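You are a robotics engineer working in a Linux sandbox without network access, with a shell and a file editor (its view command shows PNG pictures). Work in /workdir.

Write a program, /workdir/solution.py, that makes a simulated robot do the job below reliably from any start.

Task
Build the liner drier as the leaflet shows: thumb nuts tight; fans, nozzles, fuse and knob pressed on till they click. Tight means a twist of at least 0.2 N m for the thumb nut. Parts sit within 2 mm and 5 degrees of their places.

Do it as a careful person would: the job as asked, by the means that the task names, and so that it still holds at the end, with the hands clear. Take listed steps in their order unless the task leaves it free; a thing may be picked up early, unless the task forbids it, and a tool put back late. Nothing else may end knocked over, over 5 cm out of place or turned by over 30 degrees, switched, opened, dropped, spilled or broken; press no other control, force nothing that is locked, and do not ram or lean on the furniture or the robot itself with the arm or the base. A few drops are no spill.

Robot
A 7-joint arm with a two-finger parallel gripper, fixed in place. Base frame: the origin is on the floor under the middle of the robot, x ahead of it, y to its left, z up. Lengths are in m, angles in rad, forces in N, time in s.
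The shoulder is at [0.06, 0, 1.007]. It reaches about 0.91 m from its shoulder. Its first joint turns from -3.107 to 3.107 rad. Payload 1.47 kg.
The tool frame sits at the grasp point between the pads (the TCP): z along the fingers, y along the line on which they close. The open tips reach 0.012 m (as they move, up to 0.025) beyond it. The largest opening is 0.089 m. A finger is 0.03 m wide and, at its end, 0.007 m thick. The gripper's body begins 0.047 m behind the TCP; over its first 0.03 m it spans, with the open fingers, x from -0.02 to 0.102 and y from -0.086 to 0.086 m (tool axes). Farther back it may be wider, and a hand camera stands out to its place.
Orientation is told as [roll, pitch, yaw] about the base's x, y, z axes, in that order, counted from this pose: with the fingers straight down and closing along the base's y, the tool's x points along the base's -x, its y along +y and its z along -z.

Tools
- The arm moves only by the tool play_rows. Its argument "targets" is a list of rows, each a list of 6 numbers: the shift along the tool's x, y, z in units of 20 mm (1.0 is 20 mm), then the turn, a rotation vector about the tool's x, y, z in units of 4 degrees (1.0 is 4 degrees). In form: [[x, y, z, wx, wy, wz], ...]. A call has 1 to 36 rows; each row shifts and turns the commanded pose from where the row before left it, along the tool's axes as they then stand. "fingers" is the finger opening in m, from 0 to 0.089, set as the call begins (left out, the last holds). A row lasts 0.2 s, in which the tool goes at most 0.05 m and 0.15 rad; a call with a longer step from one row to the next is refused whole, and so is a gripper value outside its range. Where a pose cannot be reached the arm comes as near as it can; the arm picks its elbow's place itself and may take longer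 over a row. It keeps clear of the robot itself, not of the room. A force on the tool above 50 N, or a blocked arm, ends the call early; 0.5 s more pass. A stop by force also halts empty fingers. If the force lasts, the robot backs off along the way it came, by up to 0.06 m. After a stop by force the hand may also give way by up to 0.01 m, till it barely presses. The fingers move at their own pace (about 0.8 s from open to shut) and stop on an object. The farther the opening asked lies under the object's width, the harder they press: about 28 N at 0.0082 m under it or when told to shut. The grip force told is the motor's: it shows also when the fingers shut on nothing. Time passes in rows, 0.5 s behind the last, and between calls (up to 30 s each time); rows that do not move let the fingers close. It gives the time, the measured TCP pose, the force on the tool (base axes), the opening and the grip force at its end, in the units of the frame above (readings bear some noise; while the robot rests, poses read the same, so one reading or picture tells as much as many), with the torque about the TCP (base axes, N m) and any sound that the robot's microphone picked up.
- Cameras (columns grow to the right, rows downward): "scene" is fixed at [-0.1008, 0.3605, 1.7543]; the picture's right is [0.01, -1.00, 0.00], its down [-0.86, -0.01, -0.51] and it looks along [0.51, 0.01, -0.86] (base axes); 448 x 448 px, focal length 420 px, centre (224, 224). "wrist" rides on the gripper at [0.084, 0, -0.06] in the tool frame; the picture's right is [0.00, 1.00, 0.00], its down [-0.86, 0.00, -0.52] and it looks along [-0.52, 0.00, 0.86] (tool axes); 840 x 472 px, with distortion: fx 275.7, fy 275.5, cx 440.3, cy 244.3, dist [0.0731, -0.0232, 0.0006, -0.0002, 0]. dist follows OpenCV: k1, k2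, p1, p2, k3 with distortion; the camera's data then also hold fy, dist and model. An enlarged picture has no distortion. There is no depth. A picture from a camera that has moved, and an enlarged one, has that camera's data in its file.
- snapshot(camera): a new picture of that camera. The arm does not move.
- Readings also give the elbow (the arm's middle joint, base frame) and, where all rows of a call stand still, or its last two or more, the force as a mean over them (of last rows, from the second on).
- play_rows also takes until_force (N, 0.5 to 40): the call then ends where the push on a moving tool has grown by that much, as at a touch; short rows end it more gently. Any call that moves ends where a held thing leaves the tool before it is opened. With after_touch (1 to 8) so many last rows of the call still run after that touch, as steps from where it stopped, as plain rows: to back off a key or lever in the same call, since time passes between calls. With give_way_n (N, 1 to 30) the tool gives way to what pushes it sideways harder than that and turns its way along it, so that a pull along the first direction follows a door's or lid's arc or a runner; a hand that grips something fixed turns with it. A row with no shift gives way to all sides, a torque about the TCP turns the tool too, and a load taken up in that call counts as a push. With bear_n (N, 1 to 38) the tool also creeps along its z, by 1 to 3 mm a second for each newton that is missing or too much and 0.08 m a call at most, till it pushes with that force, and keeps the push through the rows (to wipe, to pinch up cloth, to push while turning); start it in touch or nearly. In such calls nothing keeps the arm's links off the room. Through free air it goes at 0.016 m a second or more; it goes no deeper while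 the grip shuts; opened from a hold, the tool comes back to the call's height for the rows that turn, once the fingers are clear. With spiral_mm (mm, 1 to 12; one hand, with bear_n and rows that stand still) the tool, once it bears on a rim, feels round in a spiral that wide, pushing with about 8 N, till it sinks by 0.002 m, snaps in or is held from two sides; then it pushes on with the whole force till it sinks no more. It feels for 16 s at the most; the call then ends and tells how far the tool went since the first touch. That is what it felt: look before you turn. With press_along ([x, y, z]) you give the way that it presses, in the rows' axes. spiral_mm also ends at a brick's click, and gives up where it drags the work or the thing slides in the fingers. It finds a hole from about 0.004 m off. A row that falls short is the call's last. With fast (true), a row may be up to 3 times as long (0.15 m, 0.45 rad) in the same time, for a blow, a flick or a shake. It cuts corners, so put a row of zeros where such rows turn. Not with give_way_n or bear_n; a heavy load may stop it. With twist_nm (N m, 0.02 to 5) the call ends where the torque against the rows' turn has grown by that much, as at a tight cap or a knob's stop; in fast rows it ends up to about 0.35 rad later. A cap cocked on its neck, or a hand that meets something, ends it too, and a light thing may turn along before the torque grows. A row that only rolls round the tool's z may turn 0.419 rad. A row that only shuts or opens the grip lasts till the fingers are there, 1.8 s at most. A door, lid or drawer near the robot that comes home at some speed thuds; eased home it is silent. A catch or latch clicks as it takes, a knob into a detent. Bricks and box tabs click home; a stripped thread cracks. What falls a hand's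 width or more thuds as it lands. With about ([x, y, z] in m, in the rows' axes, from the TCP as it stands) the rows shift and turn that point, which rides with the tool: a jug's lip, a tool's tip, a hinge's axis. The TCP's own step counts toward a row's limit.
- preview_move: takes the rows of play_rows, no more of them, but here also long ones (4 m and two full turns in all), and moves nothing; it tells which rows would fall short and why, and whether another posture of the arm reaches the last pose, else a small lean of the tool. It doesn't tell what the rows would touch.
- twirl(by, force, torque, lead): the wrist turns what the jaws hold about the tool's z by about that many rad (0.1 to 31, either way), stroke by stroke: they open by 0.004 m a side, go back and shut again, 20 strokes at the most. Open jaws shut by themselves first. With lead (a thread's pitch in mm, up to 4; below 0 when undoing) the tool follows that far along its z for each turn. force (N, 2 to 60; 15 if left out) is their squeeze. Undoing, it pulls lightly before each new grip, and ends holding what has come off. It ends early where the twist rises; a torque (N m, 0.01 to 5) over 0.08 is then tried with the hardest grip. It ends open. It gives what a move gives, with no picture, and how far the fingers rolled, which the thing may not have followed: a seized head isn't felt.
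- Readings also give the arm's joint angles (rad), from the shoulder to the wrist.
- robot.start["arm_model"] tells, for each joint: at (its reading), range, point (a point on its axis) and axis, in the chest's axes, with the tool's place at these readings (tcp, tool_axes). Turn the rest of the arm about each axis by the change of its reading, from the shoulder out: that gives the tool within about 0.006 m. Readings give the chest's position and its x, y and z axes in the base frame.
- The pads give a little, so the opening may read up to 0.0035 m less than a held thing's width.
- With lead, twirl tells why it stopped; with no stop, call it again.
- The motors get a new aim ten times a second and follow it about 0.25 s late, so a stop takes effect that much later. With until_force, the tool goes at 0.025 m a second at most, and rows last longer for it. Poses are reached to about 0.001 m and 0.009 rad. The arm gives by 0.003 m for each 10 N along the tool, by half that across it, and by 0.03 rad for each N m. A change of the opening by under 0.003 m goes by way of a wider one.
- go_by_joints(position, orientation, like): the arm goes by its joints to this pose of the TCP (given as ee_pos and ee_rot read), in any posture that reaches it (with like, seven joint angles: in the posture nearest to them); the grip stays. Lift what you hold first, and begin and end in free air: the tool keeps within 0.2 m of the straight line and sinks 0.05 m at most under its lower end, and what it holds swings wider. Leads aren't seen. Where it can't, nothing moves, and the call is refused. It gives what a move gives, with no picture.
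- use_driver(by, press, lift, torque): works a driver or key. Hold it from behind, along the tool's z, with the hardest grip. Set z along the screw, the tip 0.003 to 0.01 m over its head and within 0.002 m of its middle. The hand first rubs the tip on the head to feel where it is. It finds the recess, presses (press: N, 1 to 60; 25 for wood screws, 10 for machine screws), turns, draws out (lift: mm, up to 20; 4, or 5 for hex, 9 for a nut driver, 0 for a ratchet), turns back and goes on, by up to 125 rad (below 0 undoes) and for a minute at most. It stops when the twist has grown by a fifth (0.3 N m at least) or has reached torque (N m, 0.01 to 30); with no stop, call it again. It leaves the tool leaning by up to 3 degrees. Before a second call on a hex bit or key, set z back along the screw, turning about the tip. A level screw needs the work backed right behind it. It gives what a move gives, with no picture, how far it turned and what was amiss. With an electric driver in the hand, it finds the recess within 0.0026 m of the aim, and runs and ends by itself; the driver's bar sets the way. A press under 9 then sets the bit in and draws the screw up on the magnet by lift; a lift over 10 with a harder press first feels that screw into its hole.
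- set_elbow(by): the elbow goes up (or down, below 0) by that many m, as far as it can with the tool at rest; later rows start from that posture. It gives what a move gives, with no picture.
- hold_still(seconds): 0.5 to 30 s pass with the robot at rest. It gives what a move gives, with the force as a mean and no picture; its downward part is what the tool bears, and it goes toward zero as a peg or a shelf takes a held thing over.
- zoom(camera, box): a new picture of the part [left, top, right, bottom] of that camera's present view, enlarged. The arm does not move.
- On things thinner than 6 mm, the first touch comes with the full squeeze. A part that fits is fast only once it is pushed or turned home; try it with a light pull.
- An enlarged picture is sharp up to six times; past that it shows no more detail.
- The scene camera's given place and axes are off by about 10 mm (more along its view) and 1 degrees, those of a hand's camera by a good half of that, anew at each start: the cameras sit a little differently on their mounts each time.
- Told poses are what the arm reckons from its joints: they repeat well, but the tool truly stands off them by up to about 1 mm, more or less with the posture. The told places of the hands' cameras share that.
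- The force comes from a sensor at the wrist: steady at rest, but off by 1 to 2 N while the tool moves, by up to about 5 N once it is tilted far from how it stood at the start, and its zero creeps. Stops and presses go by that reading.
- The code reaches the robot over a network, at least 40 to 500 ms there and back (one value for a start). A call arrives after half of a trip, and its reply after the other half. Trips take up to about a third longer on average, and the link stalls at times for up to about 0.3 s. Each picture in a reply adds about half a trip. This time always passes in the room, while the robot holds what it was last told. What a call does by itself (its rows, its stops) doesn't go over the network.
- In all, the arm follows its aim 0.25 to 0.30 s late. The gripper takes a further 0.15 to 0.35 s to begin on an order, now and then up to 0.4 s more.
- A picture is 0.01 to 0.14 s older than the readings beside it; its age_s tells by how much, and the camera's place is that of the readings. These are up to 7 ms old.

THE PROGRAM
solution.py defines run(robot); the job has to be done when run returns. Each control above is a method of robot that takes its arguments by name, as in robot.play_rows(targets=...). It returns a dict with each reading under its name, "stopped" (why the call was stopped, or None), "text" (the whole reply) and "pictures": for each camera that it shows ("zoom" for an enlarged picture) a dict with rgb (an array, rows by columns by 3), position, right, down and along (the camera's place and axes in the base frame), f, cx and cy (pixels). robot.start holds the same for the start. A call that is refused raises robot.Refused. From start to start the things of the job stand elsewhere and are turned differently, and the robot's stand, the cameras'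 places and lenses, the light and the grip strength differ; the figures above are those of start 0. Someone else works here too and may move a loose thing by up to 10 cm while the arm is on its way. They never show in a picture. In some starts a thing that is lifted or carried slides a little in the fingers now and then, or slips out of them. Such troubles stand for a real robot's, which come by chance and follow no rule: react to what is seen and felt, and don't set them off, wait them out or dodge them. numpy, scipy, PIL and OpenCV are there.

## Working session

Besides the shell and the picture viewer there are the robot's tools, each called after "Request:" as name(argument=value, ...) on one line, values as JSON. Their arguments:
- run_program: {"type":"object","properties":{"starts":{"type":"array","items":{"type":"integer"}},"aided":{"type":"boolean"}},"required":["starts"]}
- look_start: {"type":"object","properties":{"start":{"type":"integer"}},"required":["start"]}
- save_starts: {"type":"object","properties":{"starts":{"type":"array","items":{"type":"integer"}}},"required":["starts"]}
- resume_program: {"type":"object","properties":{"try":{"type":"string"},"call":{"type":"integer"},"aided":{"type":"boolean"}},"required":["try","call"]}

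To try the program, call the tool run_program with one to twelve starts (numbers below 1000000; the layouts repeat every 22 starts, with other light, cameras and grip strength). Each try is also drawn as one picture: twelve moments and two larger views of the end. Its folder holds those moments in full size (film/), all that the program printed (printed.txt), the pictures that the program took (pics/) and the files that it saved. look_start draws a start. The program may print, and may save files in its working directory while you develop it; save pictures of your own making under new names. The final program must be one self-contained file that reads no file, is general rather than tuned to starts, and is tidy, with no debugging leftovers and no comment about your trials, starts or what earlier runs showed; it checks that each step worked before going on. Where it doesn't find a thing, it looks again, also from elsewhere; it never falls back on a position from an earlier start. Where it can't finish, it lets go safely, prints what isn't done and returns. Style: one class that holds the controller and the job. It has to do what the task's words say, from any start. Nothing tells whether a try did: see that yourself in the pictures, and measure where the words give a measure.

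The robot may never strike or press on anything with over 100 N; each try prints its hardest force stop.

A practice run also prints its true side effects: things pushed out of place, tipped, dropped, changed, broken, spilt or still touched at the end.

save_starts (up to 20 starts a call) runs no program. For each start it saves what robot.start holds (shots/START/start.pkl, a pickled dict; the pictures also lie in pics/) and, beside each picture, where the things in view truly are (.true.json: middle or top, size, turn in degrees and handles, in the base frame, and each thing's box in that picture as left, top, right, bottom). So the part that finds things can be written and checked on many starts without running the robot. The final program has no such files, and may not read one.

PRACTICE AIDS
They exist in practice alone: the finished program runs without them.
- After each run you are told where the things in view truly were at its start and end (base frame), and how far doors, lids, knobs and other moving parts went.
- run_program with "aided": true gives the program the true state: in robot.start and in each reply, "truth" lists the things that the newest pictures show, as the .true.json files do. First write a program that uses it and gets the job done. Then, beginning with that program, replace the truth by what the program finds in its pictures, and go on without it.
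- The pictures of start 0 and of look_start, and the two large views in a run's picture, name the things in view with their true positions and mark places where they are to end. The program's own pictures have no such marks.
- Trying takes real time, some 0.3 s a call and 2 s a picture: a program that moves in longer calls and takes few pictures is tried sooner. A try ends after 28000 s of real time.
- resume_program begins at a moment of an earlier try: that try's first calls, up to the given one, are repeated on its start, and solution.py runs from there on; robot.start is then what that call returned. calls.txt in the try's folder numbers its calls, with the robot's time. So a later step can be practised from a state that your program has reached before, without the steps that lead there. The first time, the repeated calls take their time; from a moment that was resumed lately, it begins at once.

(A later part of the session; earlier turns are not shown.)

```bash
cd /workdir; sed -n 1,520p src/h_job.py
```

```text
# ---------------------------------------------------------------- the job

def step(kind, at, height, entry, finish=None, carrier=None, short=0):
    """One line of the leaflet: the part's seat on the base, how far over it the fit begins (mm), how the part is made
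    fast, the kind of part that it goes onto, and how far over its seat the fingers leave it to slide or be screwed on."""
    return Record(kind=kind, seat=pose(np.r_[at, height] * MM), entry=entry * MM, finish=finish, carrier=carrier, short=short * MM)


STEPS = [*[step(MOTOR, (x, 0), -17.7, 17.7, short=7) for x in WELLS],
         *[step(FAN, (x, 0), 20.3, 12, "click", MOTOR) for x in WELLS],
         *[step(DUCT, (x, 0), 0, 7.8) for x in WELLS],
         step(BAR, (0, 0), 4, 22.2),
         *[step(NUT, (x, 0), 12.8, 13.4, "screw", short=5) for x in STUDS],
         step(KNOB, KNOB_SHAFT, 0.5, 11.6, "click"), step(FUSE, FUSE_HOLE, -16, 16, "click"), step(FILTER, SLOT, -17.7, 17.7),
         *[step(BARREL, (x, 0), 57.5, 8.5, None, DUCT) for x in WELLS],
         *[step(NOZZLE, (x, 0), 85.5, 8.5, "click", BARREL) for x in WELLS]]
SCANS = (np.linspace(-0.43, 0.6, 9), 0.4), (np.linspace(-0.47, 0.68, 12), 0.33)
LEVEL = 0.01, 0.01, 0.001, 0.004, 0.004, 0.1  # how far the base may lie from where it is sought, as fit() takes it
GIVE = np.array([0.15, 0.15, 0.3]) * MM
NUT_TORQUES, NUT_PITCH = (0.3, 0.25), 1.0
NUT_OPENING, NUT_HOLD = 0.035, 0.0047  # the tips take a nut this far over its underside, so that the fingers pass the ducts
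MOVES_PER_STEP = 20


class Builder:
    """The controller and the job. A RuntimeError is a mishap that another attempt may mend; a LookupError ends the job."""

    def __init__(self, robot):
        self.robot, self.fast = robot, False
        self.site = self.maps = self.cast = self.held = self.lost_near = None
        self.loose, self.seated, self.unsure = [], [], []
        self.note(robot.start)
        self.lens = robot.start["pictures"]["wrist"]
        self.mount, self.correction = inv(self.tool) @ make_view(self.lens).told, np.eye(4)

    # -------- moving

    def note(self, reply):
        self.tool = pose(reply["ee_pos"], Rotation.from_euler("xyz", reply["ee_rot"]).as_matrix() @ DOWN)
        self.width, self.elbow, self.force = reply["grip_width"], reply["elbow"], np.array(reply["wrist_force"])
        self.fast |= any(sound in str(reply.get("heard")) for sound in ("snap", "click"))
        return reply

    def play(self, path, stride=0.04, **options):
        """Goes through the poses in straight lines, in rows no longer than stride. Tells whether a touch ended that."""
        rows, last = [], self.tool
        for target in path:
            change = np.r_[(target - last)[:3, 3], turn_of(target @ inv(last))]
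            count = int(max(norm(change[:3]) / stride, norm(change[3:]) / 0.13) * 0.999) + 1
            for _ in range(count):
                move, last = inv(last) @ nudged(last, change / count), nudged(last, change / count)
                rows.append(np.r_[move[:3, 3] / 0.02, turn_of(move) / rad(4)].tolist())
        for first in range(0, len(rows), 36):
            stopped = self.note(self.robot.play_rows(targets=rows[first:first + 36], **options))["stopped"]
            self.check_hold()
            if stopped and not options.keys() & {"until_force", "bear_n"}:
                self.regain()
                raise RuntimeError(f"the arm was stopped: {stopped}")
            if stopped:
                return True
        return False

    def settle(self, goal):
        """Takes up the joints' play, to stand as exactly as may be at a pose close by."""
        for _ in range(3):
            if norm((goal - self.tool)[:3, 3]) > 0.0004 or norm(turn_of(goal @ inv(self.tool))) > 0.01:
                self.play([goal], 0.005)

    def set_fingers(self, opening):
        self.note(self.robot.play_rows(targets=[[0] * 6], fingers=min(opening, 0.089)))

    def load_points(self):
        """Points on the hand and on what it holds, in the tool's frame."""
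        points = skin(finger_blocks(0.089)[:4] + finger_blocks(0.03)[:2] + hand_blocks(0.089), 0.025)
        return np.vstack([points, carry(inv(self.held.grip), skin_of(self.held.kind.form, 0.008))]) if self.held else points

    def travel(self, goal, opening=None):
        """Takes the tool to a pose, over all that is on the bench. Empty fingers go to the opening on the way."""
        goal, options = within_reach(goal), {} if self.held or opening is None else {"fingers": opening}
        self.play(route(self.maps, self.tool, goal, self.load_points()), **options)
        if posture(self.tool[None]).elbow[0, 2] > self.elbow[2] + 0.012:
            self.note(self.robot.set_elbow(by=0.15))
        if norm((goal - self.tool)[:3, 3]) > 0.01:
            self.regain()
            raise RuntimeError("the arm didn't get where it was sent")

    def check_hold(self):
        if self.held and self.width < 0.5 * self.held.width:
            self.lost_near, self.held = self.held_body()[1][:3, 3], None
            raise RuntimeError("the part has slipped out of the fingers")

    def regain(self):
        """Lifts the tool gently clear of the bench and takes up the posture that the plans count on."""
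        if self.tool[2, 3] < 1.0:
            self.play([within_reach(shifted(self.tool, Z * (1.02 - self.tool[2, 3])))], 0.01, until_force=20)
        terms = arm_terms(self.tool)
        home = tool_from([terms[0], 0.42, 1.08, 0, 0, np.clip(terms[5], -1.5, 1.5)])
        try:
            self.note(self.robot.go_by_joints(position=home[:3, 3].tolist(), like=np.array(elbow_up_joints(home)).tolist(),
                                              orientation=Rotation.from_matrix(home[:3, :3] @ DOWN).as_euler("xyz").tolist()))
        except self.robot.Refused:
            self.note(self.robot.set_elbow(by=0.3))

    # -------- taking pictures

    def look(self, points):
        """An enlarged picture from the hand camera that takes in the points."""
        lens, local = self.lens, carry(inv(self.tool @ self.mount @ self.correction), points)
        flat = np.clip(local[:, :2] / np.maximum(local[:, 2:], 0.01), -1.5, 1.5)
        square = np.sum(flat ** 2, axis=1, keepdims=True)
        pixels = flat * (1 + lens["dist"][0] * square + lens["dist"][1] * square ** 2) * lens["f"] + [lens["cx"], lens["cy"]]
        size = np.array(lens["rgb"].shape[1::-1])
        low, high = np.clip(pixels.min(axis=0), 0, size), np.clip(pixels.max(axis=0), 0, size)
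        half = size / 2 * max(np.max((high - low) / size), 1 / 6)
        middle = np.clip((low + high) / 2, half, size - half)
        box = np.rint(np.r_[middle - half, middle + half]).astype(int).tolist()
        view = make_view(self.robot.zoom(camera="wrist", box=box)["pictures"]["zoom"], [(shape(*finger_blocks(self.width)), self.tool)])
        view.camera, view.cast = view.told @ self.correction, self.cast
        return view

    def look_at(self, bodies, margin):
        points = np.vstack([carry(place, skin_of(form, 0.008)) for form, place in bodies])
        return self.look(np.vstack([points + axis * margin for axis in (X, -X, Y, -Y)]))

    def look_around(self, point, radius):
        return self.look(point + heading(np.arange(12) * np.pi / 6) * radius)

    def viewpoints(self, target, distance, slants):
        """Tool poses that the arm can take and that show the target from this far, and their lines of sight."""
        axes = np.array([tool_from([bearing(target), 1, 0, x, -y, roll])[:3, :3] for y in (-0.3, 0, 0.2, 0.4, 0.6, 0.8)
                         for x in (-0.3, 0, 0.3) for roll in np.linspace(-2.4, 2.4, 17)] * len(slants))
        slants = np.repeat(slants, len(axes) // len(slants))
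        sights = axes[:, :, 2] * np.cos(slants)[:, None] - axes[:, :, 0] * np.sin(slants)[:, None]
        tools = np.array([pose(target - distance * sight - frame @ self.mount[:3, 3], frame) for sight, frame in zip(sights, axes)])
        arm = posture(tools)
        good = (arm.spare > 0.015) & (arm.span > 0.27) & (np.abs(arm.roll) < ROLL_LIMIT) & (arm.twist < 0.9) & (arm.bend > 0.3)
        good &= (norm(tools[:, :2, 3] - SHOULDER[:2], axis=1) > 0.24) & (headroom(self.maps.wide, self.maps.bench, tools, self.load_points()) > 0.03)
        return tools[good], sights[good]

    def effort(self, tools):
        return 0.5 * Rotation.from_matrix(self.tool[:3, :3].T @ tools[:, :3, :3]).magnitude() + angle_between(tools[:, :3, 2], -Z)

    def circle_over(self, target, distance, count):
        """Takes the camera to so many places from which it sees the target, each from another side, and yields at each."""
        (tools, sights), used = self.viewpoints(target, distance, (0.15, 0.35)), []
        for _ in range(count if len(tools) else 0):
            cost = 0.3 * self.effort(tools) + 2 * np.abs(angle_between(sights, -Z) - 0.3 * bool(used))
            choice = (cost + sum(3 * np.maximum(0.45 - angle_between(sights, sight), 0) for sight in used)).argmin()
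            used.append(sights[choice])
            self.travel(tools[choice], 0.089)
            yield

    def scan(self, stations, distance):
        """Views from above of the bench's whole length."""
        views, bench = [], self.maps.bench
        for station in stations[::-1] if carry(inv(bench), self.tool[:3, 3])[0] > 0 else stations:
            tools, sights = self.viewpoints(carry(bench, X * station), distance, (0.1, 0.22))
            if len(tools):
                cost = 2 * angle_between(sights, -Z) - 3 * np.abs(tools[:, :3, 1] @ bench[:3, 1]) + 0.3 * self.effort(tools)
                self.travel(tools[cost.argmin()], 0.089)
                views.append(self.look(carry(bench, X * station + np.array([X * 0.15, -X * 0.15, Y * 0.27, -Y * 0.27]))))
        return views

    def views_of_work(self, count):
        """Views from so many sides of the base and what is built on it."""
        bodies = self.built(self.site.base) + [(SLAB, self.site.base)]
        return [self.look_at(bodies, 0.02) for _ in self.circle_over(self.site.base[:3, 3], 0.3, count)]

    # -------- keeping track of things

    def calibrate(self, base, scan):
        """Finds out how the camera sits on the hand, from views of the base with the hand turned four ways."""
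        views, self.correction = [], np.eye(4)
        for roll, lean, slant in ((2.2, 0, 0.4), (0.8, 0.45, 0.45), (-0.8, 0, 0.4), (-2.2, 0.3, 0.4)):
            tools, _ = self.viewpoints(base[:3, 3], 0.25, (slant,))
            if len(tools):
                terms = np.array([arm_terms(tool) for tool in tools])
                self.travel(tools[(np.abs(terms[:, 5] - roll) + 2 * norm(terms[:, 3:5] - [0, -lean], axis=1)).argmin()])
                views.append(self.look(carry(base, np.array([[x, y, 0] for x in (-0.125, 0.125) for y in (-0.06, 0.06)]))))
        result = camera_error(views + showing(scan, base, 2), base)
        self.correction = result.error
        for view in scan:
            view.camera = view.told @ self.correction
        return result

    def survey(self):
        """Finds the bench, the base and the parts."""
        bench = find_bench(make_view(self.robot.start["pictures"]["scene"]))
        if bench is None:
            self.regain()
            bench = find_bench(make_view(self.robot.snapshot(camera="scene")["pictures"]["scene"]))
        if bench is None:
            raise LookupError("the bench with the parts isn't to be seen")
        back = np.arange(MAP_SIZE[1], dtype=np.float32) * CELL + MAP_CORNER[1]
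        self.maps = Record(bench=bench, wide=np.tile(np.clip(BENCH_TOP + (back - 0.17) * 2.5, 0.86, 1.1), (MAP_SIZE[0], 1)))
        self.regain()
        for stations, distance in SCANS:
            self.correction = np.eye(4)
            views = self.scan(stations, distance)
            self.cast = np.median([cast_of(view.rgb) for view in views], axis=0)
            for view in views:
                view.cast = self.cast
            base = find_base(views, bench)
            result = base and self.calibrate(base.pose, views)
            if result and result.views >= 3:
                self.site = survey_site(views, bench)
                stand_base(self.site, result.base)
                self.review(views)
                return self.search()
        raise LookupError("the drier's base isn't to be found")

    def bodies(self, apart_from=None):
        """The loose and the seated parts as (shape, pose)."""
        return [(part.kind.form, part.pose) for part in self.loose if part is not apart_from] + self.built(self.site.base)

    def built(self, base, apart_from=None):
        return [(job.kind.form, base @ job.seat) for job in self.seated if job is not apart_from]

    def remap(self):
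        stand_base(self.site, self.site.base, self.built(self.site.base))
        self.maps = obstacles(self.site, self.bodies())

    def missing(self):
        known = [part.kind for part in self.loose + self.seated + [self.held] if part]
        return {kind.name: kind.count - sum(other is kind for other in known) for kind in KINDS}

    def all_found(self):
        return not any(count for name, count in self.missing().items() if name != RING.name)

    def review(self, views, around=None):
        """Strikes off the loose parts that the views show to be gone, and looks in them for all that are missing."""
        site = self.site
        for part in list(self.loose):
            form, screens = part.kind.form, self.bodies(part) + [(SLAB, site.base), *site.tall]
            clear = [view for view in views if inside(view, project(view, carry(part.pose, skin_of(form, 0.008)))[0]).all()
                     and len(visible_edges(form, part.pose, view, screens)) > 0.4 * len(form.edges)]
            if clear and max(fit(form, part.pose, [view], (1.5, 0.8, 0.5), (0.002,) * 3 + (0.1,) * 3, screens).share for view in clear) < 0.27:
                self.forget(part)
        area = [(-0.5, 0.75), (-0.22, 0.3)] if around is None else [(middle - 0.22, middle + 0.22) for middle in carry(inv(site.bench), around)[:2]]
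        if any(self.missing().values()):
            self.loose += find_parts(site, views, self.missing(), self.bodies(), shifted(site.bench, Z * 0.004), *area)
        if not self.all_found() and len(views) > 1:
            self.loose += find_parts(site, views, {**self.missing(), RING.name: 0}, self.bodies(), site.base, (-0.15, 0.15), (-0.085, 0.085))
        self.remap()

    def forget(self, part):
        self.loose = [other for other in self.loose if other is not part]
        self.lost_near = part.pose[:3, 3]

    def search(self):
        """Looks for the missing parts: from three sides where one was last seen, then on the base, then all over the bench."""
        if self.lost_near is not None and not self.all_found():
            views, around = [], np.r_[self.lost_near[:2], BENCH_TOP]
            for _ in self.circle_over(around, 0.33, 3):
                views.append(self.look_around(around, 0.17))
                if len(views) > 1:
< truncated lines 257-268 >
...  self.review(self.scan(stations, distance))
        self.lost_near = None

    def locate(self, part, views):
        """Measures a loose part again, and forgets it if it isn't there. Tells whether it lies about as it was thought to."""
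        form, middle, screens = part.kind.form, pose(part.kind.form.middle), self.bodies(part) + [(SLAB, self.site.base)]
        leans = tilts([15, 30], 30) if part.kind.round else [turn(part.pose[:3, 0] * angle) for angle in rad([-25, -12, 12, 25])]
        guesses = [rested(self.site, form, nudged(part.pose @ middle, np.r_[0, 0, 0, turn_of(lean)]) @ inv(middle)) for lean in leans]
        seen = best_fit(self.site, part.kind, [part.pose] + guesses * (len(views) == 1), views, screens, 3)
        if part.kind.round:
            seen.pose[:3, :3] = swing(part.pose[:3, 2], seen.pose[:3, 2]) @ part.pose[:3, :3]
        points = np.array([form.low, form.high]) * (Z if part.kind.round else 1)
        same = seen.share > 0.3 and norm(carry(seen.pose, points) - carry(part.pose, points), axis=1).max() < 0.006
        if not same and len(views) == 1 and fit(form, part.pose, views, (1, 0.5, 0.3), (0.001,) * 3 + (0.03,) * 3, screens).share > max(seen.share, 0.45):
            return True
        if seen.share > 0.3:
            part.pose = seen.pose
        else:
            self.forget(part)
        if not same:
            self.remap()
        return same

    def held_body(self):
        return self.held.kind.form, self.tool @ inv(self.held.grip)

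    def measure_grip(self, view=None):
        """Measures how the held part sits in the fingers, in which it may have slid or swung."""
        held, form, place = self.held, self.held.kind.form, inv(self.held.grip)
        view = view or self.look_at([self.held_body()], 0.012)
        screens = [(screen, inv(self.tool) @ at) for screen, at in view.screens + [(SLAB, self.site.base)] + self.built(self.site.base)]
        view = Record(**{**vars(view), "camera": inv(self.tool) @ view.camera, "screens": screens})
        pads, down = Z * (tip_reach(held.width) - 0.006), -self.tool[2, :3] * [1, 0, 1]
        guesses = [pose(pads + down * slide) @ pose(axes=turn(Y * angle)) @ pose(-pads) @ place
                   for slide in (0, 0.004, 0.008, 0.012, -0.004) for angle in rad([0, -12, 12, -25, 25])]
        hold = np.array([0.001, 0.0005, 0.001, 0.02, 0.03, 0.02]) * (1 if held.exact else 8)
        rough = sorted((fit(form, guess, [view], (2, 1), 2 * hold) for guess in guesses), key=lambda result: -result.share)
        same, *others = [fit(form, guess, [view], (1, 0.5, 0.25, 0.15), hold) for guess in [place] + [result.pose for result in rough[:3]]]
        best = max(others, key=lambda result: result.share)
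        seen = best if best.share > 1.15 * same.share else same
        held.grip, held.known = inv(seen.pose), held.exact or seen.share > 0.36
        return seen

    def measure_base(self, views, body):
        """The base's pose as the views show it past this body. If it has been moved, the maps follow."""
        seen = fit(BASE, self.site.base, views, (2, 1, 0.5, 0.25), LEVEL, self.bodies() + [body])
        if seen.share < 0.3:
            self.refind_base()
            raise RuntimeError("the base wasn't where it was thought to be")
        if norm(carry(seen.pose, SLAB.edges[:, :3]) - carry(self.site.base, SLAB.edges[:, :3]), axis=1).max() > 0.003:
            self.site.base = seen.pose
            self.remap()
        return seen.pose

    def refind_base(self):
        middle = self.site.base[:3, 3]
        views = [self.look_around(middle, 0.25) for _ in self.circle_over(middle, 0.38, 3)]
        fits = [fit(BASE, place, views, (6, 3, 1.5, 0.8, 0.5), LEVEL, self.built(place))
                for place in [self.site.base] + base_guesses(views, self.site.bench)]
        seen = max(fits, key=lambda result: result.share)
        if seen.share > 0.3:
            self.site.base = seen.pose
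            self.remap()

    def inspect(self, job, views, guesses):
        """The step's part as the views show it near its seat, with whether it has entered its fit and whether it is home."""
        base = self.measure_base(views, (job.kind.form, self.site.base @ job.seat))
        screens, hold = self.built(base, job) + [(SLAB, base)], (0.001, 0.001, 0.005, 0.05, 0.05, 0.05)
        fits = [fit(job.kind.form, base @ guess, views, (3, 1.5, 0.8, 0.4, 0.2), hold, screens) for guess in guesses]
        seen = max(fits, key=lambda result: result.share * (1.15 if result is fits[0] else 1))
        error, share = inv(base @ job.seat) @ seen.pose, seen.share * colour_match(job.kind, seen.pose, views, screens)
        lean, aside, height = angle_between(error[:3, 2], Z), norm(error[:2, 3]), error[2, 3]
        return Record(kind=job.kind, pose=seen.pose, share=share, home=share > 0.35 and max(aside, height, -0.6 * height) < 0.0025 and lean < rad(5),
                      entered=share > 0.35 and aside < 0.003 and height < job.entry - 0.002 and lean < rad(9))

    def check_seat(self, job):
        """Looks whether the step's part sits in its place: from where the hand is, and then from two more sides."""
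        def pictures():
            return [self.look_at([(SLAB, self.site.base)], 0.005), self.look_at([(job.kind.form, self.site.base @ job.seat)], 0.015)]

        seen = self.inspect(job, pictures(), [job.seat])
        if not seen.home:
            views = [view for _ in self.circle_over(carry(self.site.base, job.seat[:3, 3]), 0.25, 2) for view in pictures()]
            guesses = [shifted(job.seat, Z * job.entry * share) @ pose(axes=lean) for share in (0, 0.5, 1) for lean in tilts([0, 12], 18)]
            seen = self.inspect(job, views, guesses)
        return seen

    # -------- handling loose parts

    def plan(self, job):
        """The part to take for this step and the way to move it, or None if none can be gripped where it lies."""
        parts = [part for part in self.loose if part.kind is job.kind]
        maps = [obstacles(self.site, self.bodies(part)) for part in parts]
        seat = self.site.base @ shifted(job.seat, Z * job.short)
        for choices in zip_longest(*[stages(self.site, others, job.kind, part.pose, seat) for part, others in zip(parts, maps)]):
            plans = [(best_transfer(others, job.kind, part.pose, *choice), part, others) for part, others, choice in zip(parts, maps, choices) if choice]
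            plans = [Record(**vars(plan), part=part, maps=others) for plan, part, others in plans if plan]
            if plans:
                return min(plans, key=lambda plan: plan.cost)
        return None

    def approach(self, part, tool, opening):
        """Goes to a pose short of the tool's, and looks whether the part and those round it lie as they did.
        Gives the close view if they do."""
        self.travel(tool @ pose(-Z * 0.11), opening)
        self.review([self.look_around(part.pose[:3, 3], 0.14)], part.pose[:3, 3])
        view = self.lost_near is None and self.look_at([(part.kind.form, part.pose)], 0.012)
        return view and self.locate(part, [view]) and view

    def shove(self, job):
        """Pushes a part with the shut finger tips to where it can be gripped."""
        for part in self.loose:
            plan = part.kind is job.kind and best_shove(self.site, obstacles(self.site, self.bodies(part)), part.kind, part.pose)
            if plan:
                break
        else:
            raise LookupError(f"the {job.kind.name} can't be reached")
        if self.approach(part, plan.start, 0):
            self.play([shifted(plan.start, Z * 0.03)], 0.025)
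            if self.play([plan.start], 0.003, until_force=4):
                self.play([shifted(self.tool, Z * 0.002)])
            self.play([shifted(self.tool, (plan.end - plan.start)[:3, 3])], 0.004, until_force=8)
            self.forget(part)
            self.play([shifted(self.tool, Z * 0.003 - plan.way * 0.005), shifted(self.tool, Z * HOVER - plan.way * 0.005)], 0.015)

    def pick(self, plan):
        """Takes the part up as planned, unless what it sees on the way calls for another plan."""
        part, variant = plan.part, inv(plan.part.pose) @ plan.start

        def grasp():
            """The planned grip on the part as it now shows, raised or drawn in a little if it has to be."""
            tool = part.pose @ variant @ plan.grip
            tools = np.array([shifted(tool, Z * up - heading(bearing(tool[:3, 3])) * back)
                              for back in (0, 0.0015, 0.003) for up in (0, 0.001, 0.002)])
            return next(iter(tools[np.isfinite(strain(plan.maps, pose(Z * 0.0005) @ tools, plan.width, plan.opening))]), None)

        view = self.approach(part, plan.start @ plan.grip, plan.opening)
        if not view or grasp() is None:
            return
        self.play([grasp() @ pose(-Z * HOVER)], 0.025)
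        tool = grasp() if self.locate(part, [view, self.look_at([(part.kind.form, part.pose)], 0.012)]) else None
        if tool is None:
            return
        touched = self.play([tool @ pose(-Z * 0.004)], 0.005, until_force=5) or self.play([tool], 0.001, until_force=5)
        self.forget(part)
        if not touched or norm((tool - self.tool)[:3, 3]) < 0.002:
            self.set_fingers(0)
        if abs(self.width - plan.width + 0.001) > (0.008 if plan.loose else 0.0035):
            self.set_fingers(plan.opening)
            self.withdraw()
            raise RuntimeError("the fingers didn't close on the part")
        offset = inv(part.pose @ variant @ plan.grip) @ self.tool
        offset[1, 3] = 0
        self.held = Record(kind=part.kind, grip=plan.grip @ offset, width=plan.width, exact=not plan.loose, known=False, tries=0)
        self.maps, self.lost_near = plan.maps, None
        self.play([shifted(self.tool, Z * 0.01), shifted(self.tool, Z * HOVER)], 0.015)
        self.measure_grip()

    def choose_goal(self, job, seat_too):
        """The best goal for the part as it is now held, and whether that is its seat."""
        held, seat = self.held, self.site.base @ shifted(job.seat, Z * job.short)
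        for goals, _ in islice(stages(self.site, self.maps, held.kind, self.held_body()[1], seat), 0 if seat_too else 1, None):
            for lift in (0.001,) if goals.final else (0.001, 0.005):
                costs, ends = best_goals(self.maps, Record(**{**vars(goals), "poses": pose(Z * lift) @ goals.poses}), held.grip[None], held.width)
                if np.isfinite(costs[0]):
                    return shifted(ends[0], -Z * 0.001), goals.final
        spot = next(iter(free_spots(self.site, self.maps, 1)), self.tool[:3, 3])
        place = turn(Z * (bearing(spot) - bearing(self.tool[:3, 3]))) @ self.held_body()[1][:3, :3]
        return rested(self.site, held.kind.form, pose(spot - place @ held.kind.form.middle, place)), False

    def unload(self, idle):
        """Backs off till the arm no longer presses."""
        for _ in range(2):
            push = (self.force - idle) @ self.tool[:3, :3]
            if norm(push) > 2.5:
                self.play([self.tool @ pose(push * GIVE)])

    def let_go(self):
        opening, self.held = max(self.width, self.held.width) + 2 * FINGER_GAP, None
        for _ in range(3):
            if self.width < min(opening, 0.089) - 0.003:
                self.set_fingers(opening)

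    def withdraw(self):
        self.play([self.tool @ pose(-Z * 0.01), self.tool @ pose(-Z * HOVER)], 0.015)

    def put_down(self, goal):
        """Sets the held part down on the bench."""
        held = self.held
        self.travel(shifted(goal, Z * (0.03 if held.known else 0.06)) @ held.grip)
        self.measure_grip()
        tool, idle = goal @ held.grip, self.force
        if norm(turn_of(tool @ inv(self.tool))) > 0.3:
            raise RuntimeError("the part has swung in the fingers")
        if not self.play([shifted(tool, Z * 0.004)], 0.004, until_force=4):
            self.play([shifted(tool, -Z * 0.001)], 0.001, until_force=3)
        self.unload(idle)
        self.loose.append(Record(kind=held.kind, pose=rested(self.site, held.kind.form, squared(held.kind, self.held_body()[1]))))
        self.let_go()
        self.remap()
        self.withdraw()

    # -------- building parts in

    def line_up(self, job, local):
        """Looks at the held part and at its goal on the base, and gives the goal's pose as it shows from here."""
        form, base = self.held.kind.form, self.site.base
        views = [self.look_at([(SLAB, base)], 0.005), self.look_at([self.held_body(), (form, shifted(base @ local, Z * (job.entry - job.short)))], 0.008)]
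        self.measure_grip(views[1])
        base = self.measure_base(views, self.held_body())
        goal = base @ local
        for other in self.seated:
            if other.kind is job.carrier and norm((other.seat - local)[:2, 3]) < 0.01:
                seen = fit(other.kind.form, base @ other.seat, views, (1, 0.5, 0.25), (0.001, 0.001, 1e-4, 0.003, 0.003, 0.01), [self.held_body(), (SLAB, base)])
                goal = shifted(goal, (seen.pose[:3, 3] - goal[:3, 3]) * [1, 1, 0])
        return goal

    def press(self, force, **options):
        """Bears straight down with this force."""
        self.play([self.tool] * 8, bear_n=force, press_along=(-self.tool[2, :3]).tolist(), **options)

    def insert(self, job, goal):
        """Brings the held part into its fit, and presses it if it is to click. Tells whether it is in far enough to be let go."""
        held, local, entry = self.held, inv(self.site.base) @ goal, job.entry - job.short
        clear = max(entry + 0.02, 0.012 - headroom(self.maps.near, self.site.bench, goal[None], skin_of(held.kind.form, 0.004))[0])
        held.tries, self.fast = held.tries + 1, False
        self.travel(shifted(goal, Z * clear) @ held.grip)
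        goal = self.line_up(job, local)
        tool = goal @ held.grip
        cost = strain(self.maps, shifted(tool, Z * 0.002)[None], held.width, round(held.width + 2 * FINGER_GAP, 3))[0]
        if not held.known or np.isinf(cost) or norm(turn_of(tool @ inv(self.tool))) > 0.1:
            return False

        def gap():
            return (self.held_body()[1] - goal)[2, 3]

        self.play([shifted(tool, Z * clear)])
        idle = self.force
        if not self.play([shifted(tool, Z * (entry + 0.002))], 0.004, until_force=4):
            self.settle(shifted(tool, Z * (entry + 0.002)))
            self.play([shifted(tool, -Z * (0 if job.kind is MOTOR else 0.003))], 0.001, until_force=4)
        if abs(gap() - entry) < 0.004:
            self.press(8, spiral_mm=3)
        if gap() > 0.003 and not self.fast:
            self.measure_grip()
        if job.finish == "click" and (self.fast or gap() < entry - 0.003):
            for force in (8, 12, 16):
                self.press(force, give_way_n=2)
                if self.fast:
                    break
            else:
                self.measure_grip()
        self.unload(idle)
```

```bash
cd /workdir; sed -n 250,272p src/h_job.py; echo ......; sed -n 520,660p src/h_job.py
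```

```text
    def search(self):
        """Looks for the missing parts: from three sides where one was last seen, then on the base, then all over the bench."""
        if self.lost_near is not None and not self.all_found():
            views, around = [], np.r_[self.lost_near[:2], BENCH_TOP]
            for _ in self.circle_over(around, 0.33, 3):
                views.append(self.look_around(around, 0.17))
                if len(views) > 1:
                    self.review(views, around)
                if self.all_found():
                    break
        if self.lost_near is not None and not self.all_found():
            views = self.views_of_work(3)
            for kind in KINDS:
                part = kind is not RING and self.missing()[kind.name] and find_astray(self.site, kind, views, self.bodies())
                self.loose += [part] if part else []
            self.remap()
        for stations, distance in SCANS:
            if not self.all_found():
                self.review(self.scan(stations, distance))
        self.lost_near = None

    def locate(self, part, views):
        """Measures a loose part again, and forgets it if it isn't there. Tells whether it lies about as it was thought to."""
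......
        self.unload(idle)
        if self.fast or gap() < (entry - 0.003 if job.finish == "click" else max(0.003, entry - 0.008)):
            return True
        self.play([shifted(self.tool, Z * (max(entry - gap(), 0) + 0.005))], 0.005)
        return False

    def come_over(self, point, opening):
        """Takes the upright hand to where its finger tips stand a little over the point. Gives the pose that has them at it."""
        terms = arm_terms(pose(point + Z * tip_reach(opening), DOWN))
        tools = np.array([tool_from([*terms[:3], 0, 0, roll]) for roll in np.linspace(-2.4, 2.4, 17)])
        tool = tools[(np.minimum(strain(self.maps, tools, opening, opening), 9) + 0.1 * self.effort(tools)).argmin()]
        self.travel(shifted(tool, Z * 0.03), opening)
        return tool

    def screw(self, torque):
        """Turns the nut between the fingers till it is tight."""
        for _ in range(6):
            stopped = self.note(self.robot.twirl(by=30, force=15, torque=torque, lead=NUT_PITCH))["stopped"]
            if stopped:
                break
        self.fast = "torque asked for" in str(stopped)
        if self.width < NUT_OPENING - 0.003:
            self.set_fingers(NUT_OPENING)

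    def make_fast(self, job, place):
        """For a part that sits in its fit but isn't fast: screws it on once more, or presses it home with the shut finger tips."""
        if job.finish == "screw":
            self.play([self.come_over(place[:3, 3] + Z * NUT_HOLD, NUT_OPENING)], 0.004, until_force=4)
            self.screw(NUT_TORQUES[1])
        else:
            tool, idle = self.come_over(place[:3, 3] + Z * job.kind.form.high[2], 0), self.force
            self.play([shifted(tool, -Z * 0.003)], 0.002, until_force=4)
            for force in (12, 20, 28):
                if not self.fast:
                    self.press(force)
            self.unload(idle)
        self.withdraw()

    def finish(self, job):
        """Deals with a part that has left the fingers at its seat, and tells whether the step is done.
        A part that isn't home and can't be made fast counts as loose again."""
        for chance in (True, True, False):
            seen = self.check_seat(job)
            sure = self.fast or not job.finish
            if seen.home and (sure or not chance) or self.fast and job.finish == "click":
                self.seated.append(job)
                self.unsure += [] if sure else [job.kind.name]
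                self.lost_near = None
                self.remap()
                return True
            if not (chance and job.finish and seen.entered):
                break
            self.make_fast(job, seen.pose)
        if seen.share > 0.4:
            self.loose.append(seen)
            self.lost_near = None
        self.remap()
        return False

    def attempt(self, job):
        """One move toward getting a step done. Tells whether it is done."""
        if not self.held:
            at_seat = self.lost_near is not None and norm((self.lost_near - carry(self.site.base, job.seat[:3, 3]))[:2]) < 0.015
            if at_seat and self.missing()[job.kind.name] and self.finish(job):
                return True
            if self.lost_near is not None:
                self.search()
            if not any(part.kind is job.kind for part in self.loose):
                raise LookupError(f"no {job.kind.name} is to be found")
            self.fast, plan = False, self.plan(job)
            if plan:
                self.pick(plan)
            else:
                self.shove(job)
        if not self.held:
            return False
        goal, final = self.choose_goal(job, self.held.known and self.held.tries < 3)
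        if not final:
            self.put_down(goal)
        if not final or not self.insert(job, goal):
            return False
        self.lost_near = self.held_body()[1][:3, 3]
        self.let_go()
        if job.finish == "screw":
            self.settle(pose(self.lost_near + Z * (NUT_HOLD + tip_reach(NUT_OPENING)), swing(self.tool[:3, 2], -Z) @ self.tool[:3, :3]))
            self.screw(NUT_TORQUES[0])
        self.withdraw()
        return self.finish(job)

    def do(self, job):
        for _ in range(MOVES_PER_STEP):
            try:
                if self.attempt(job):
                    return
            except (RuntimeError, self.robot.Refused) as mishap:
                print(f"{job.kind.name}: {mishap}")
        raise LookupError(f"the {job.kind.name} wouldn't go into its place")

    def out_of_place(self):
        """The steps whose parts can be seen and no longer sit in their places."""
        views = self.views_of_work(2)
        doubtful = [job for job in self.seated if job.kind not in (MOTOR, FAN) and not self.inspect(job, views, [job.seat]).home]
        return [job for job in doubtful if not self.check_seat(job).home]

    def stand_clear(self, job):
        """Sets down what is still in the fingers, and lifts the hand away from the work."""
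        for _ in range(3):
            try:
                if self.held:
                    self.put_down(self.choose_goal(job, False)[0])
                return self.regain()
            except (RuntimeError, self.robot.Refused) as mishap:
                print(f"standing clear: {mishap}")

    def build(self):
        job, amiss = None, []
        try:
            self.survey()
            for job in STEPS:
                self.do(job)
            amiss = self.out_of_place()
        except (LookupError, RuntimeError, self.robot.Refused) as trouble:
            print(f"Stopped: {trouble}.")
        self.stand_clear(job)
        undone = [job.kind.name for job in amiss + STEPS[len(self.seated):]]
        print(f"Not in place: {', '.join(undone)}." if undone else "All parts of the liner drier are in place.")
        if self.unsure:
            print(f"Not heard to click or felt to be tight: {', '.join(self.unsure)}.")


def run(robot):
    Builder(robot).build()
```

```bash
cd /workdir; cat src/f_find.py
```

```text
# ---------------------------------------------------------------- finding things

def hues(rgb):
    """Red and blue against green, as logarithms."""
    light = np.log(rgb.astype(np.float32) + 6)
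    return np.stack([light[..., 0] - light[..., 1], light[..., 2] - light[..., 1]], axis=-1)


def cast_of(rgb):
    """The hue that grey things have in this picture."""
    return np.median(hues(cv2.blur(rgb, (3, 3))).reshape(-1, 2), axis=0)


def grid_on(frame, x_range, y_range, cell):
    x, y = np.meshgrid(np.arange(*x_range, cell), np.arange(*y_range, cell))
    return carry(frame, np.dstack([x, y, np.zeros_like(x)]))


def find_bench(view):
    """The frame midway between the two parts boards (x toward the beige one, y toward the back), or None."""
    tint = hues(cv2.blur(view.rgb, (3, 3))) - cast_of(view.rgb)
    boards = np.dstack([norm(tint - hue, axis=-1) < 0.06 for hue in ((-0.2, -0.11), (0.05, -0.14))]).astype(np.float32)
    cell, best = 0.01, (0.4, None)
    gap = int(round(BOARD_SPACING / cell))
    for yaw in rad(np.arange(0, 360, 2)):
        frame = pose([0.4, 0.2, BENCH_TOP + BOARD_THICKNESS], turn(Z * yaw))
        grid = grid_on(frame, (-1, 1), (-0.7, 0.7), cell)
        cover = cv2.blur(sample(boards, project(view, grid)[0]), (25, 27))
        score = cover[:, :-gap, 0] + cover[:, gap:, 1]
        row, column = np.unravel_index(score.argmax(), score.shape)
        if score[row, column] > best[0]:
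            middle = (grid[row, column] + grid[row, column + gap]) / 2
            best = score[row, column], pose(middle - Z * BOARD_THICKNESS, frame[:3, :3])
    return best[1]


def level_edges(views, frame, x_range, y_range, cell):
    """The views' edges as they would lie in the frame's plane: one layer for each of twelve directions."""
    grid = grid_on(frame, x_range, y_range, cell / 2)
    angles = np.arange(12) * np.pi / 12
    total, count = np.zeros((12, *grid[::2, ::2].shape[:2]), np.float32), np.zeros(grid[::2, ::2].shape[:2], np.float32)
    for view in views:
        pixels = project(view, grid)[0]
        shown = inside(view, pixels, 8)
        if shown[::2, ::2].any():
            x, y, wide, high = cv2.boundingRect(shown[::2, ::2].astype(np.uint8))
            fine, coarse = np.s_[2 * y:2 * (y + high), 2 * x:2 * (x + wide)], np.s_[y:y + high, x:x + wide]
            tensor = gradients(Record(rgb=sample(view.rgb, pixels[fine]), layers={}), 1)
            for layer, angle in zip(total, angles):
                strength = np.maximum(edge_strength(tensor, np.float32(np.cos(angle)), np.float32(np.sin(angle))), 0)
                worth = strength ** 2 / (strength ** 2 + 0.03 ** 2) * shown[fine]
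                layer[coarse] += cv2.dilate(worth, np.ones((3, 3)))[::2, ::2]
            count += shown[::2, ::2]
    return total / np.maximum(count, 1)


def level_guesses(views, frame, x_range, y_range, edges, yaws, most, cell=0.002):
    """The likeliest poses on the frame's plane of a shape with these edges, which all lie at one height."""
    pad = int(norm(edges[:, :2], axis=1).max() / cell) + 2
    border = np.array([-pad, pad]) * cell
    layers = level_edges(views, shifted(frame, Z * edges[:, 2].mean()), x_range + border, y_range + border, cell)
    high, wide = np.subtract(layers.shape[1:], 2 * pad)
    scores = np.zeros((len(yaws), high, wide), np.float32)
    for score, yaw in zip(scores, yaws):
        cells = np.rint(edges[:, :3] @ turn(Z * yaw).T / cell).astype(int) + pad
        ways = np.rint((np.arctan2(edges[:, 4], edges[:, 3]) + yaw) / np.pi * 12 + 6).astype(int) % 12
        for (x, y, _), way in zip(cells, ways):
            score += layers[way, y:y + high, x:x + wide]
    best = scores.max(axis=0) / len(edges)
    rows, columns = np.nonzero((best == cv2.dilate(best, np.ones((13, 13)))) & (best > 0.2))
    order = np.argsort(-best[rows, columns])[:most]
    return [frame @ pose([x_range[0] + x * cell, y_range[0] + y * cell, 0], turn(Z * yaws[scores[:, y, x].argmax()]))
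            for y, x in zip(rows[order], columns[order])]


def showing(views, place, most):
    """The views that show this place, those with it nearest to their middle first."""
    offsets = [np.abs(project(view, place[:3, 3])[0] / view.rgb.shape[1::-1] - 0.5).max() for view in views]
    return [views[i] for i in np.argsort(offsets)[:most] if offsets[i] < 0.5]


def base_guesses(views, bench):
    """The likeliest poses of the base by its outline, each both ways round."""
    top = rectangle((-145, 145), (-80, 80), 0)[::2]
    guesses = level_guesses(views, shifted(bench, Z * BASE_HEIGHT), (-0.35, 0.35), (-0.2, 0.2), top, rad(np.arange(0, 180, 2)), 3, 0.004)
    return [guess @ pose(axes=turn(Z * yaw)) for guess in guesses for yaw in (0, np.pi)]


def find_base(views, bench):
    """The best fit of the bare base in one of the views, or None."""
    fits = [fit(BASE, place, [view], (6, 3, 1.5, 0.8, 0.5)) for place in base_guesses(views, bench) for view in showing(views, place, 1)]
    return max((result for result in fits if result.share > 0.35), key=lambda result: result.share, default=None)


def camera_error(views, base):
    """How the hand camera truly sits against where it is told to be, and the base's pose: the two that make
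    all the views of the base agree. Also gives the number of views that do."""
    def misfit(x):
        place = nudged(base, x[6:])
        gaps = [(p[:3, 3] - place[:3, 3], turn_of(p @ inv(place)))
                for p in (told @ nudged(error, x[:6]) @ local for told, local in seen)]
        level = (place[2, 3] - BENCH_TOP - BASE_HEIGHT) / 0.001
        return np.r_[(np.array(gaps).reshape(-1, 2, 3) / [[0.0004], [0.002]]).ravel(), x[:6] / 0.02, level]

    error = np.eye(4)
    for spreads in ((8, 4, 2, 1, 0.5), (4, 2, 1, 0.5), (1, 0.5, 0.25)):
        fits = [fit(BASE, base, [view], spreads) for view in views]
        seen = [(view.told, inv(view.camera) @ result.pose) for view, result in zip(views, fits) if result.share > 0.52]
        step = least_squares(misfit, np.zeros(12), loss="soft_l1", x_scale=1e-3).x
        error, base = nudged(error, step[:6]), nudged(base, step[6:])
        for view in views:
            view.camera = view.told @ error
    return Record(error=error, base=base, views=len(seen))


def paint(view, colour):
    """Tells for each pixel whether it has this colour."""
    if colour not in view.layers:
        rgb = cv2.blur(view.rgb, (3, 3))
        if colour == "black":
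            view.layers[colour] = rgb.max(axis=2) < 0.48 * np.percentile(rgb.max(axis=2), 80)
        else:
            tint = hues(rgb) - view.cast
            length = norm(tint, axis=-1)
            view.layers[colour] = (length > 0.33) & (tint @ heading(rad(HUE_ANGLES[colour]))[:2] > 0.94 * length)
    return view.layers[colour]


def colour_match(kind, place, views, screens=()):
    """How well (0 to 1) the views have the part's colour where it should show."""
    points, normals, hits = carry(place, kind.patches[:, :3]), kind.patches[:, 6:] @ place[:3, :3].T, [[True] * 3]
    for view in views if len(points) else ():
        eye, pixels = view.camera[:3, 3], project(view, points)[0]
        shown = inside(view, pixels) & (np.sum(normals * unit(eye - points), axis=1) > 0.4)
        shown &= ~hidden(points + 0.5 * MM * normals, eye, [(kind.form, place), *view.screens, *screens])
        hits.append(paint(view, kind.colour)[tuple(np.rint(pixels[shown]).astype(int).T[::-1])])
    return min(np.concatenate(hits).mean() / 0.65, 1)


def tilts(angles, spacing):
    """Turns that lean the z axis by these angles (degrees), all the way round."""
    return [turn(heading(way) * angle) for angle in rad(angles)
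            for way in np.linspace(0, 2 * np.pi, max(int(round(2 * np.pi * np.sin(angle) / rad(spacing))), 1), endpoint=False)]


def rested(site, form, place):
    """The pose, raised or lowered till the shape rests on the floor under it."""
    return shifted(place, -Z * headroom(site.floor, site.bench, place[None], skin_of(form, 0.004))[0])


def squared(kind, place):
    """The nearest pose in which the part stands square on one of its faces, or lies on its side."""
    up = place[2, :3]
    if kind.round and abs(up[2]) < 0.7:
        sag = NOZZLE_SAG if kind is NOZZLE else 0
        up = unit(up * [1, 1, 0]) * np.cos(sag) - Z * np.sin(sag)
    else:
        up = np.sign(up) * (np.abs(up) == np.abs(up).max())
    axes = swing(place[:3, :3] @ up, Z) @ place[:3, :3] if up @ place[2, :3] < 1 - 1e-12 else place[:3, :3]
    return pose(carry(place, kind.form.middle) - axes @ kind.form.middle, axes)


def best_fit(site, kind, guesses, views, screens=(), coarse=4):
    """The best that comes of fitting the part from each of the guessed poses. One that rests square is preferred."""
    def worth(result):
        over, under = (headroom(heights, site.bench, result.pose[None], skin_of(kind.form, 0.004))[0] for heights in (site.brim, site.floor))
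        return result.share * np.clip(1.15 - max(over, -under) / 0.015, 0, 1) * (0.85 if result.pose[2, 2] < -0.5 else 1)

    def rank(result):
        return worth(result) * (0.5 + 0.5 * colour_match(kind, result.pose, views, screens))

    finest = max(np.min([project(view, guesses[0][:3, 3])[1] / view.f for view in views]) / MM * 0.7, 0.2 * len(views))
    spreads, results = np.geomspace(coarse, finest, 5), [Record(pose=place) for place in guesses]
    for stage, keep in ((spreads[:2], 6), (spreads[1:4], 2), (spreads[3:], 1)):
        results = [fit(kind.form, r.pose, views, stage, (0.01,) * 3 + (0.5,) * 3, screens) for r in results]
        results = sorted(results, key=rank, reverse=True)[:keep]
    free = results[0]
    square = fit(kind.form, rested(site, kind.form, squared(kind, free.pose)), views, spreads[1:], (0.01, 0.01, 1e-4, 1e-3, 1e-3, 0.5), screens)
    best = square if rank(square) > 0.88 * rank(free) else free
    return Record(kind=kind, pose=best.pose, share=worth(best) * colour_match(kind, best.pose, views, screens))


def colour_spots(kind, views, height):
    """Where the views show patches of the part's colour and size, taken to lie at this height."""
    spots = []
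    for view in views if kind.colour else ():
        mask = cv2.morphologyEx(paint(view, kind.colour).astype(np.uint8), cv2.MORPH_CLOSE, np.ones((5, 5)))
        _, _, stats, centres = cv2.connectedComponentsWithStats(mask)
        for (x, y, wide, high, area), centre in zip(stats[1:], centres[1:]):
            spot = on_plane(view, centre, height)
            radius = kind.form.radius * view.f / project(view, spot)[1]
            whole = inside(view, np.array([[x, y], [x + wide, y + high]]), 1).all()
            if whole and area > 0.03 * radius ** 2 and max(wide, high) < 2.4 * radius:
                spots.append(spot)
    return spots


def tumbled(site, kind, pivot, spot, view):
    """Guesses at a part in all the attitudes that it can rest in, each with its pivot on the sight line to the spot."""
    attitudes = tilts([0, 18, 36], 20) + tilts([90 + np.degrees(NOZZLE_SAG) * (kind is NOZZLE)], 20) + tilts([180] * (not kind.two_sided and kind is not MOTOR and kind is not NOZZLE), 20)
    if not kind.round:
        flat = FILTER_FLAT[:3, :3] if kind is FILTER else np.eye(3)
        attitudes = [turn(Z * yaw) @ axes for yaw in rad(np.arange(0, 180, 12)) for axes in (flat, np.eye(3))[:1 + (kind is FILTER)]]
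    guesses = []
    for axes in attitudes:
        height = carry(rested(site, kind.form, pose(spot - axes @ pivot, axes)), pivot)[2]
        guesses.append(pose(on_plane(view, project(view, spot)[0], height) - axes @ pivot, axes))
    return guesses


def find_parts(site, views, wanted, known, level, x_range, y_range):
    """Finds so many parts of each wanted kind, or fewer, in this area of a level frame and apart from the known bodies."""
    fixtures = np.where(site.bare_fixed > site.bare_floor + 0.002, 2, 0).astype(np.float32)
    found, taken = [], raised(fixtures, site.bench, known + [(BASE, site.base)])

    def vacant(point, underside=level[2, 3]):
        on_bench = np.all(carry(inv(site.bench), point)[:2] > TABLE_CORNER - 0.004)
        cell = cells_of(site.bench, point)
        return on_bench and underside > taken[cell] - 0.003 and point[2] > site.floor[cell] - 0.005

    def lacking(kind):
        return wanted.get(kind.name, 0) - sum(part.kind is kind for part in found)

    def accept(parts, enough):
        for part in sorted(parts, key=lambda part: -part.share):
            underside = carry(part.pose, skin_of(part.kind.form, 0.008))[:, 2].min()
            if part.share > enough and lacking(part.kind) and vacant(carry(part.pose, part.kind.form.middle), underside):
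                found.append(part)
                taken[:] = raised(taken, site.bench, [(part.kind.form, part.pose)])

    doubtful, screens = {}, known + [(SLAB, site.base)]
    for kind in filter(lacking, KINDS):
        yaws = [0] if kind.round else rad(np.arange(0, 180, 2))
        places = level_guesses(views, level, x_range, y_range, kind.crown, yaws, 60)
        doubtful[kind.name] = parts = []
        for place in [place @ FILTER_FLAT if kind is FILTER else place for place in places]:
            near = showing(views, place @ pose(kind.form.middle), 3)
            if near and lacking(kind) and len(parts) < kind.count + 4 and vacant(carry(place, kind.form.middle)):
                parts.append(best_fit(site, kind, [place], near, screens))
                accept(parts[-1:], 0.5)
    for kind in filter(lacking, KINDS):
        parts, tried = sorted(doubtful[kind.name], key=lambda part: -part.share), []
        spots = [(kind.form.middle, carry(part.pose, kind.form.middle)) for part in parts if 0.3 < part.share < 0.5]
        spots += [(kind.mark, spot) for spot in colour_spots(kind, views, level[2, 3] + kind.mark[2])]
        for pivot, spot in spots if kind is not RING else ():
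            near = showing(views, pose(spot), 3)
            if near and vacant(spot) and all(norm((spot - other)[:2]) > 0.015 for other in tried):
                tried.append(spot)
                parts.append(best_fit(site, kind, tumbled(site, kind, pivot, spot, near[0]), near, screens))
        accept(parts, 0.33)
    return found


def find_astray(site, kind, views, known):
    """Looks for a part that has fallen on the base, where it may lean or perch anyhow on the known bodies. Gives it or None."""
    form, screens, half = kind.form, known + [(SLAB, site.base)], np.array([0.36, 0.28])

    def cells(view, points):
        """Where the view shows the points against the base's top."""
        return (carry(inv(site.base), on_plane(view, project(view, points)[0], site.base[2, 3]))[:, :2] + half) / CELL

    def strange_edges(view):
        layers = level_edges([view], site.base, (-half[0], half[0]), (-half[1], half[1]), CELL)
        points = np.vstack([carry(place, visible_edges(other, place, view, screens)[:, :3]) for other, place in known + [(BASE, site.base)]])
        x, y = np.rint(np.clip(cells(view, points), 0, 2 * half / CELL - 1)).astype(int).T
        layers[:, y, x] = 0
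        return layers

    def scores(view, layers, place):
        """How well the part's edges would match after each of the steps."""
        edges, middle = visible_edges(form, place, view), carry(place, form.middle)
        edges = edges[::len(edges) // 60 + 1]
        at, ahead = (cells(view, carry(place, edges[:, :3] + edges[:, 3:6] * along)) for along in (0, MM))
        ways = np.rint(np.arctan2(*(ahead - at).T[::-1]) / np.pi * 12 + 6).astype(int) % 12
        index = np.ravel_multi_index((ways, *np.rint(at).astype(int).T[::-1]), layers.shape, mode="clip")
        shifts = np.rint(cells(view, middle + steps) - cells(view, middle[None])).astype(int) @ [1, layers.shape[2]]
        return layers.take(index[:, None] + shifts, mode="clip").sum(axis=0) / max(len(edges), 30)

    def apart(place):
        """Tells whether the part would lie in the open, not within or behind a known body."""
        sunk = [hidden(carry(place, edges[:, :3] - 1.2 * MM * edges[:, 6:]), view.camera[:3, 3], screens)
                for view in views for edges in [visible_edges(form, place, view)]]
        twins = [norm(carry(at, form.middle) - carry(place, form.middle)) for other, at in known if other is form]
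        return np.concatenate([[True], *sunk]).mean() < 0.3 and min(twins, default=1) > 0.012

    steps = np.array(list(product(*[np.arange(-0.04, 0.04, 0.004)] * 2, np.arange(-0.016, 0.016, 0.004)))) @ site.base[:3, :3].T
    tiles = carry(site.base, np.array(list(product((-0.12, -0.04, 0.04, 0.12), (-0.04, 0.04), np.arange(0.012, 0.12, 0.032)))))
    tiles = [tile for tile in tiles if tile[2] - 0.016 < site.brim[cells_of(site.bench, tile + steps)].max()]
    attitudes = [lean @ turn(Z * spin) for lean in tilts(np.arange(0, 91 if kind.two_sided else 181, 20), 22)
                 for spin in rad(np.arange(0, 180, 180 if kind.round else 20))]
    edges_seen, guesses = [(view, strange_edges(view)) for view in views], []
    for axes, tile in product(attitudes, tiles):
        place = pose(tile - axes @ form.middle - Z * ((skin_of(form, 0.008) - form.middle) @ axes[2]).min(), axes)
        total = sum(scores(view, layers, place) for view, layers in edges_seen)
        guesses.append((total.max(), shifted(place, steps[total.argmax()])))
    guesses = list(islice(filter(apart, [place for _, place in sorted(guesses, key=lambda guess: -guess[0])]), 40))
    part = guesses and best_fit(site, kind, guesses, views, screens)
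    return part if part and part.share > 0.47 and apart(part.pose) else None
```

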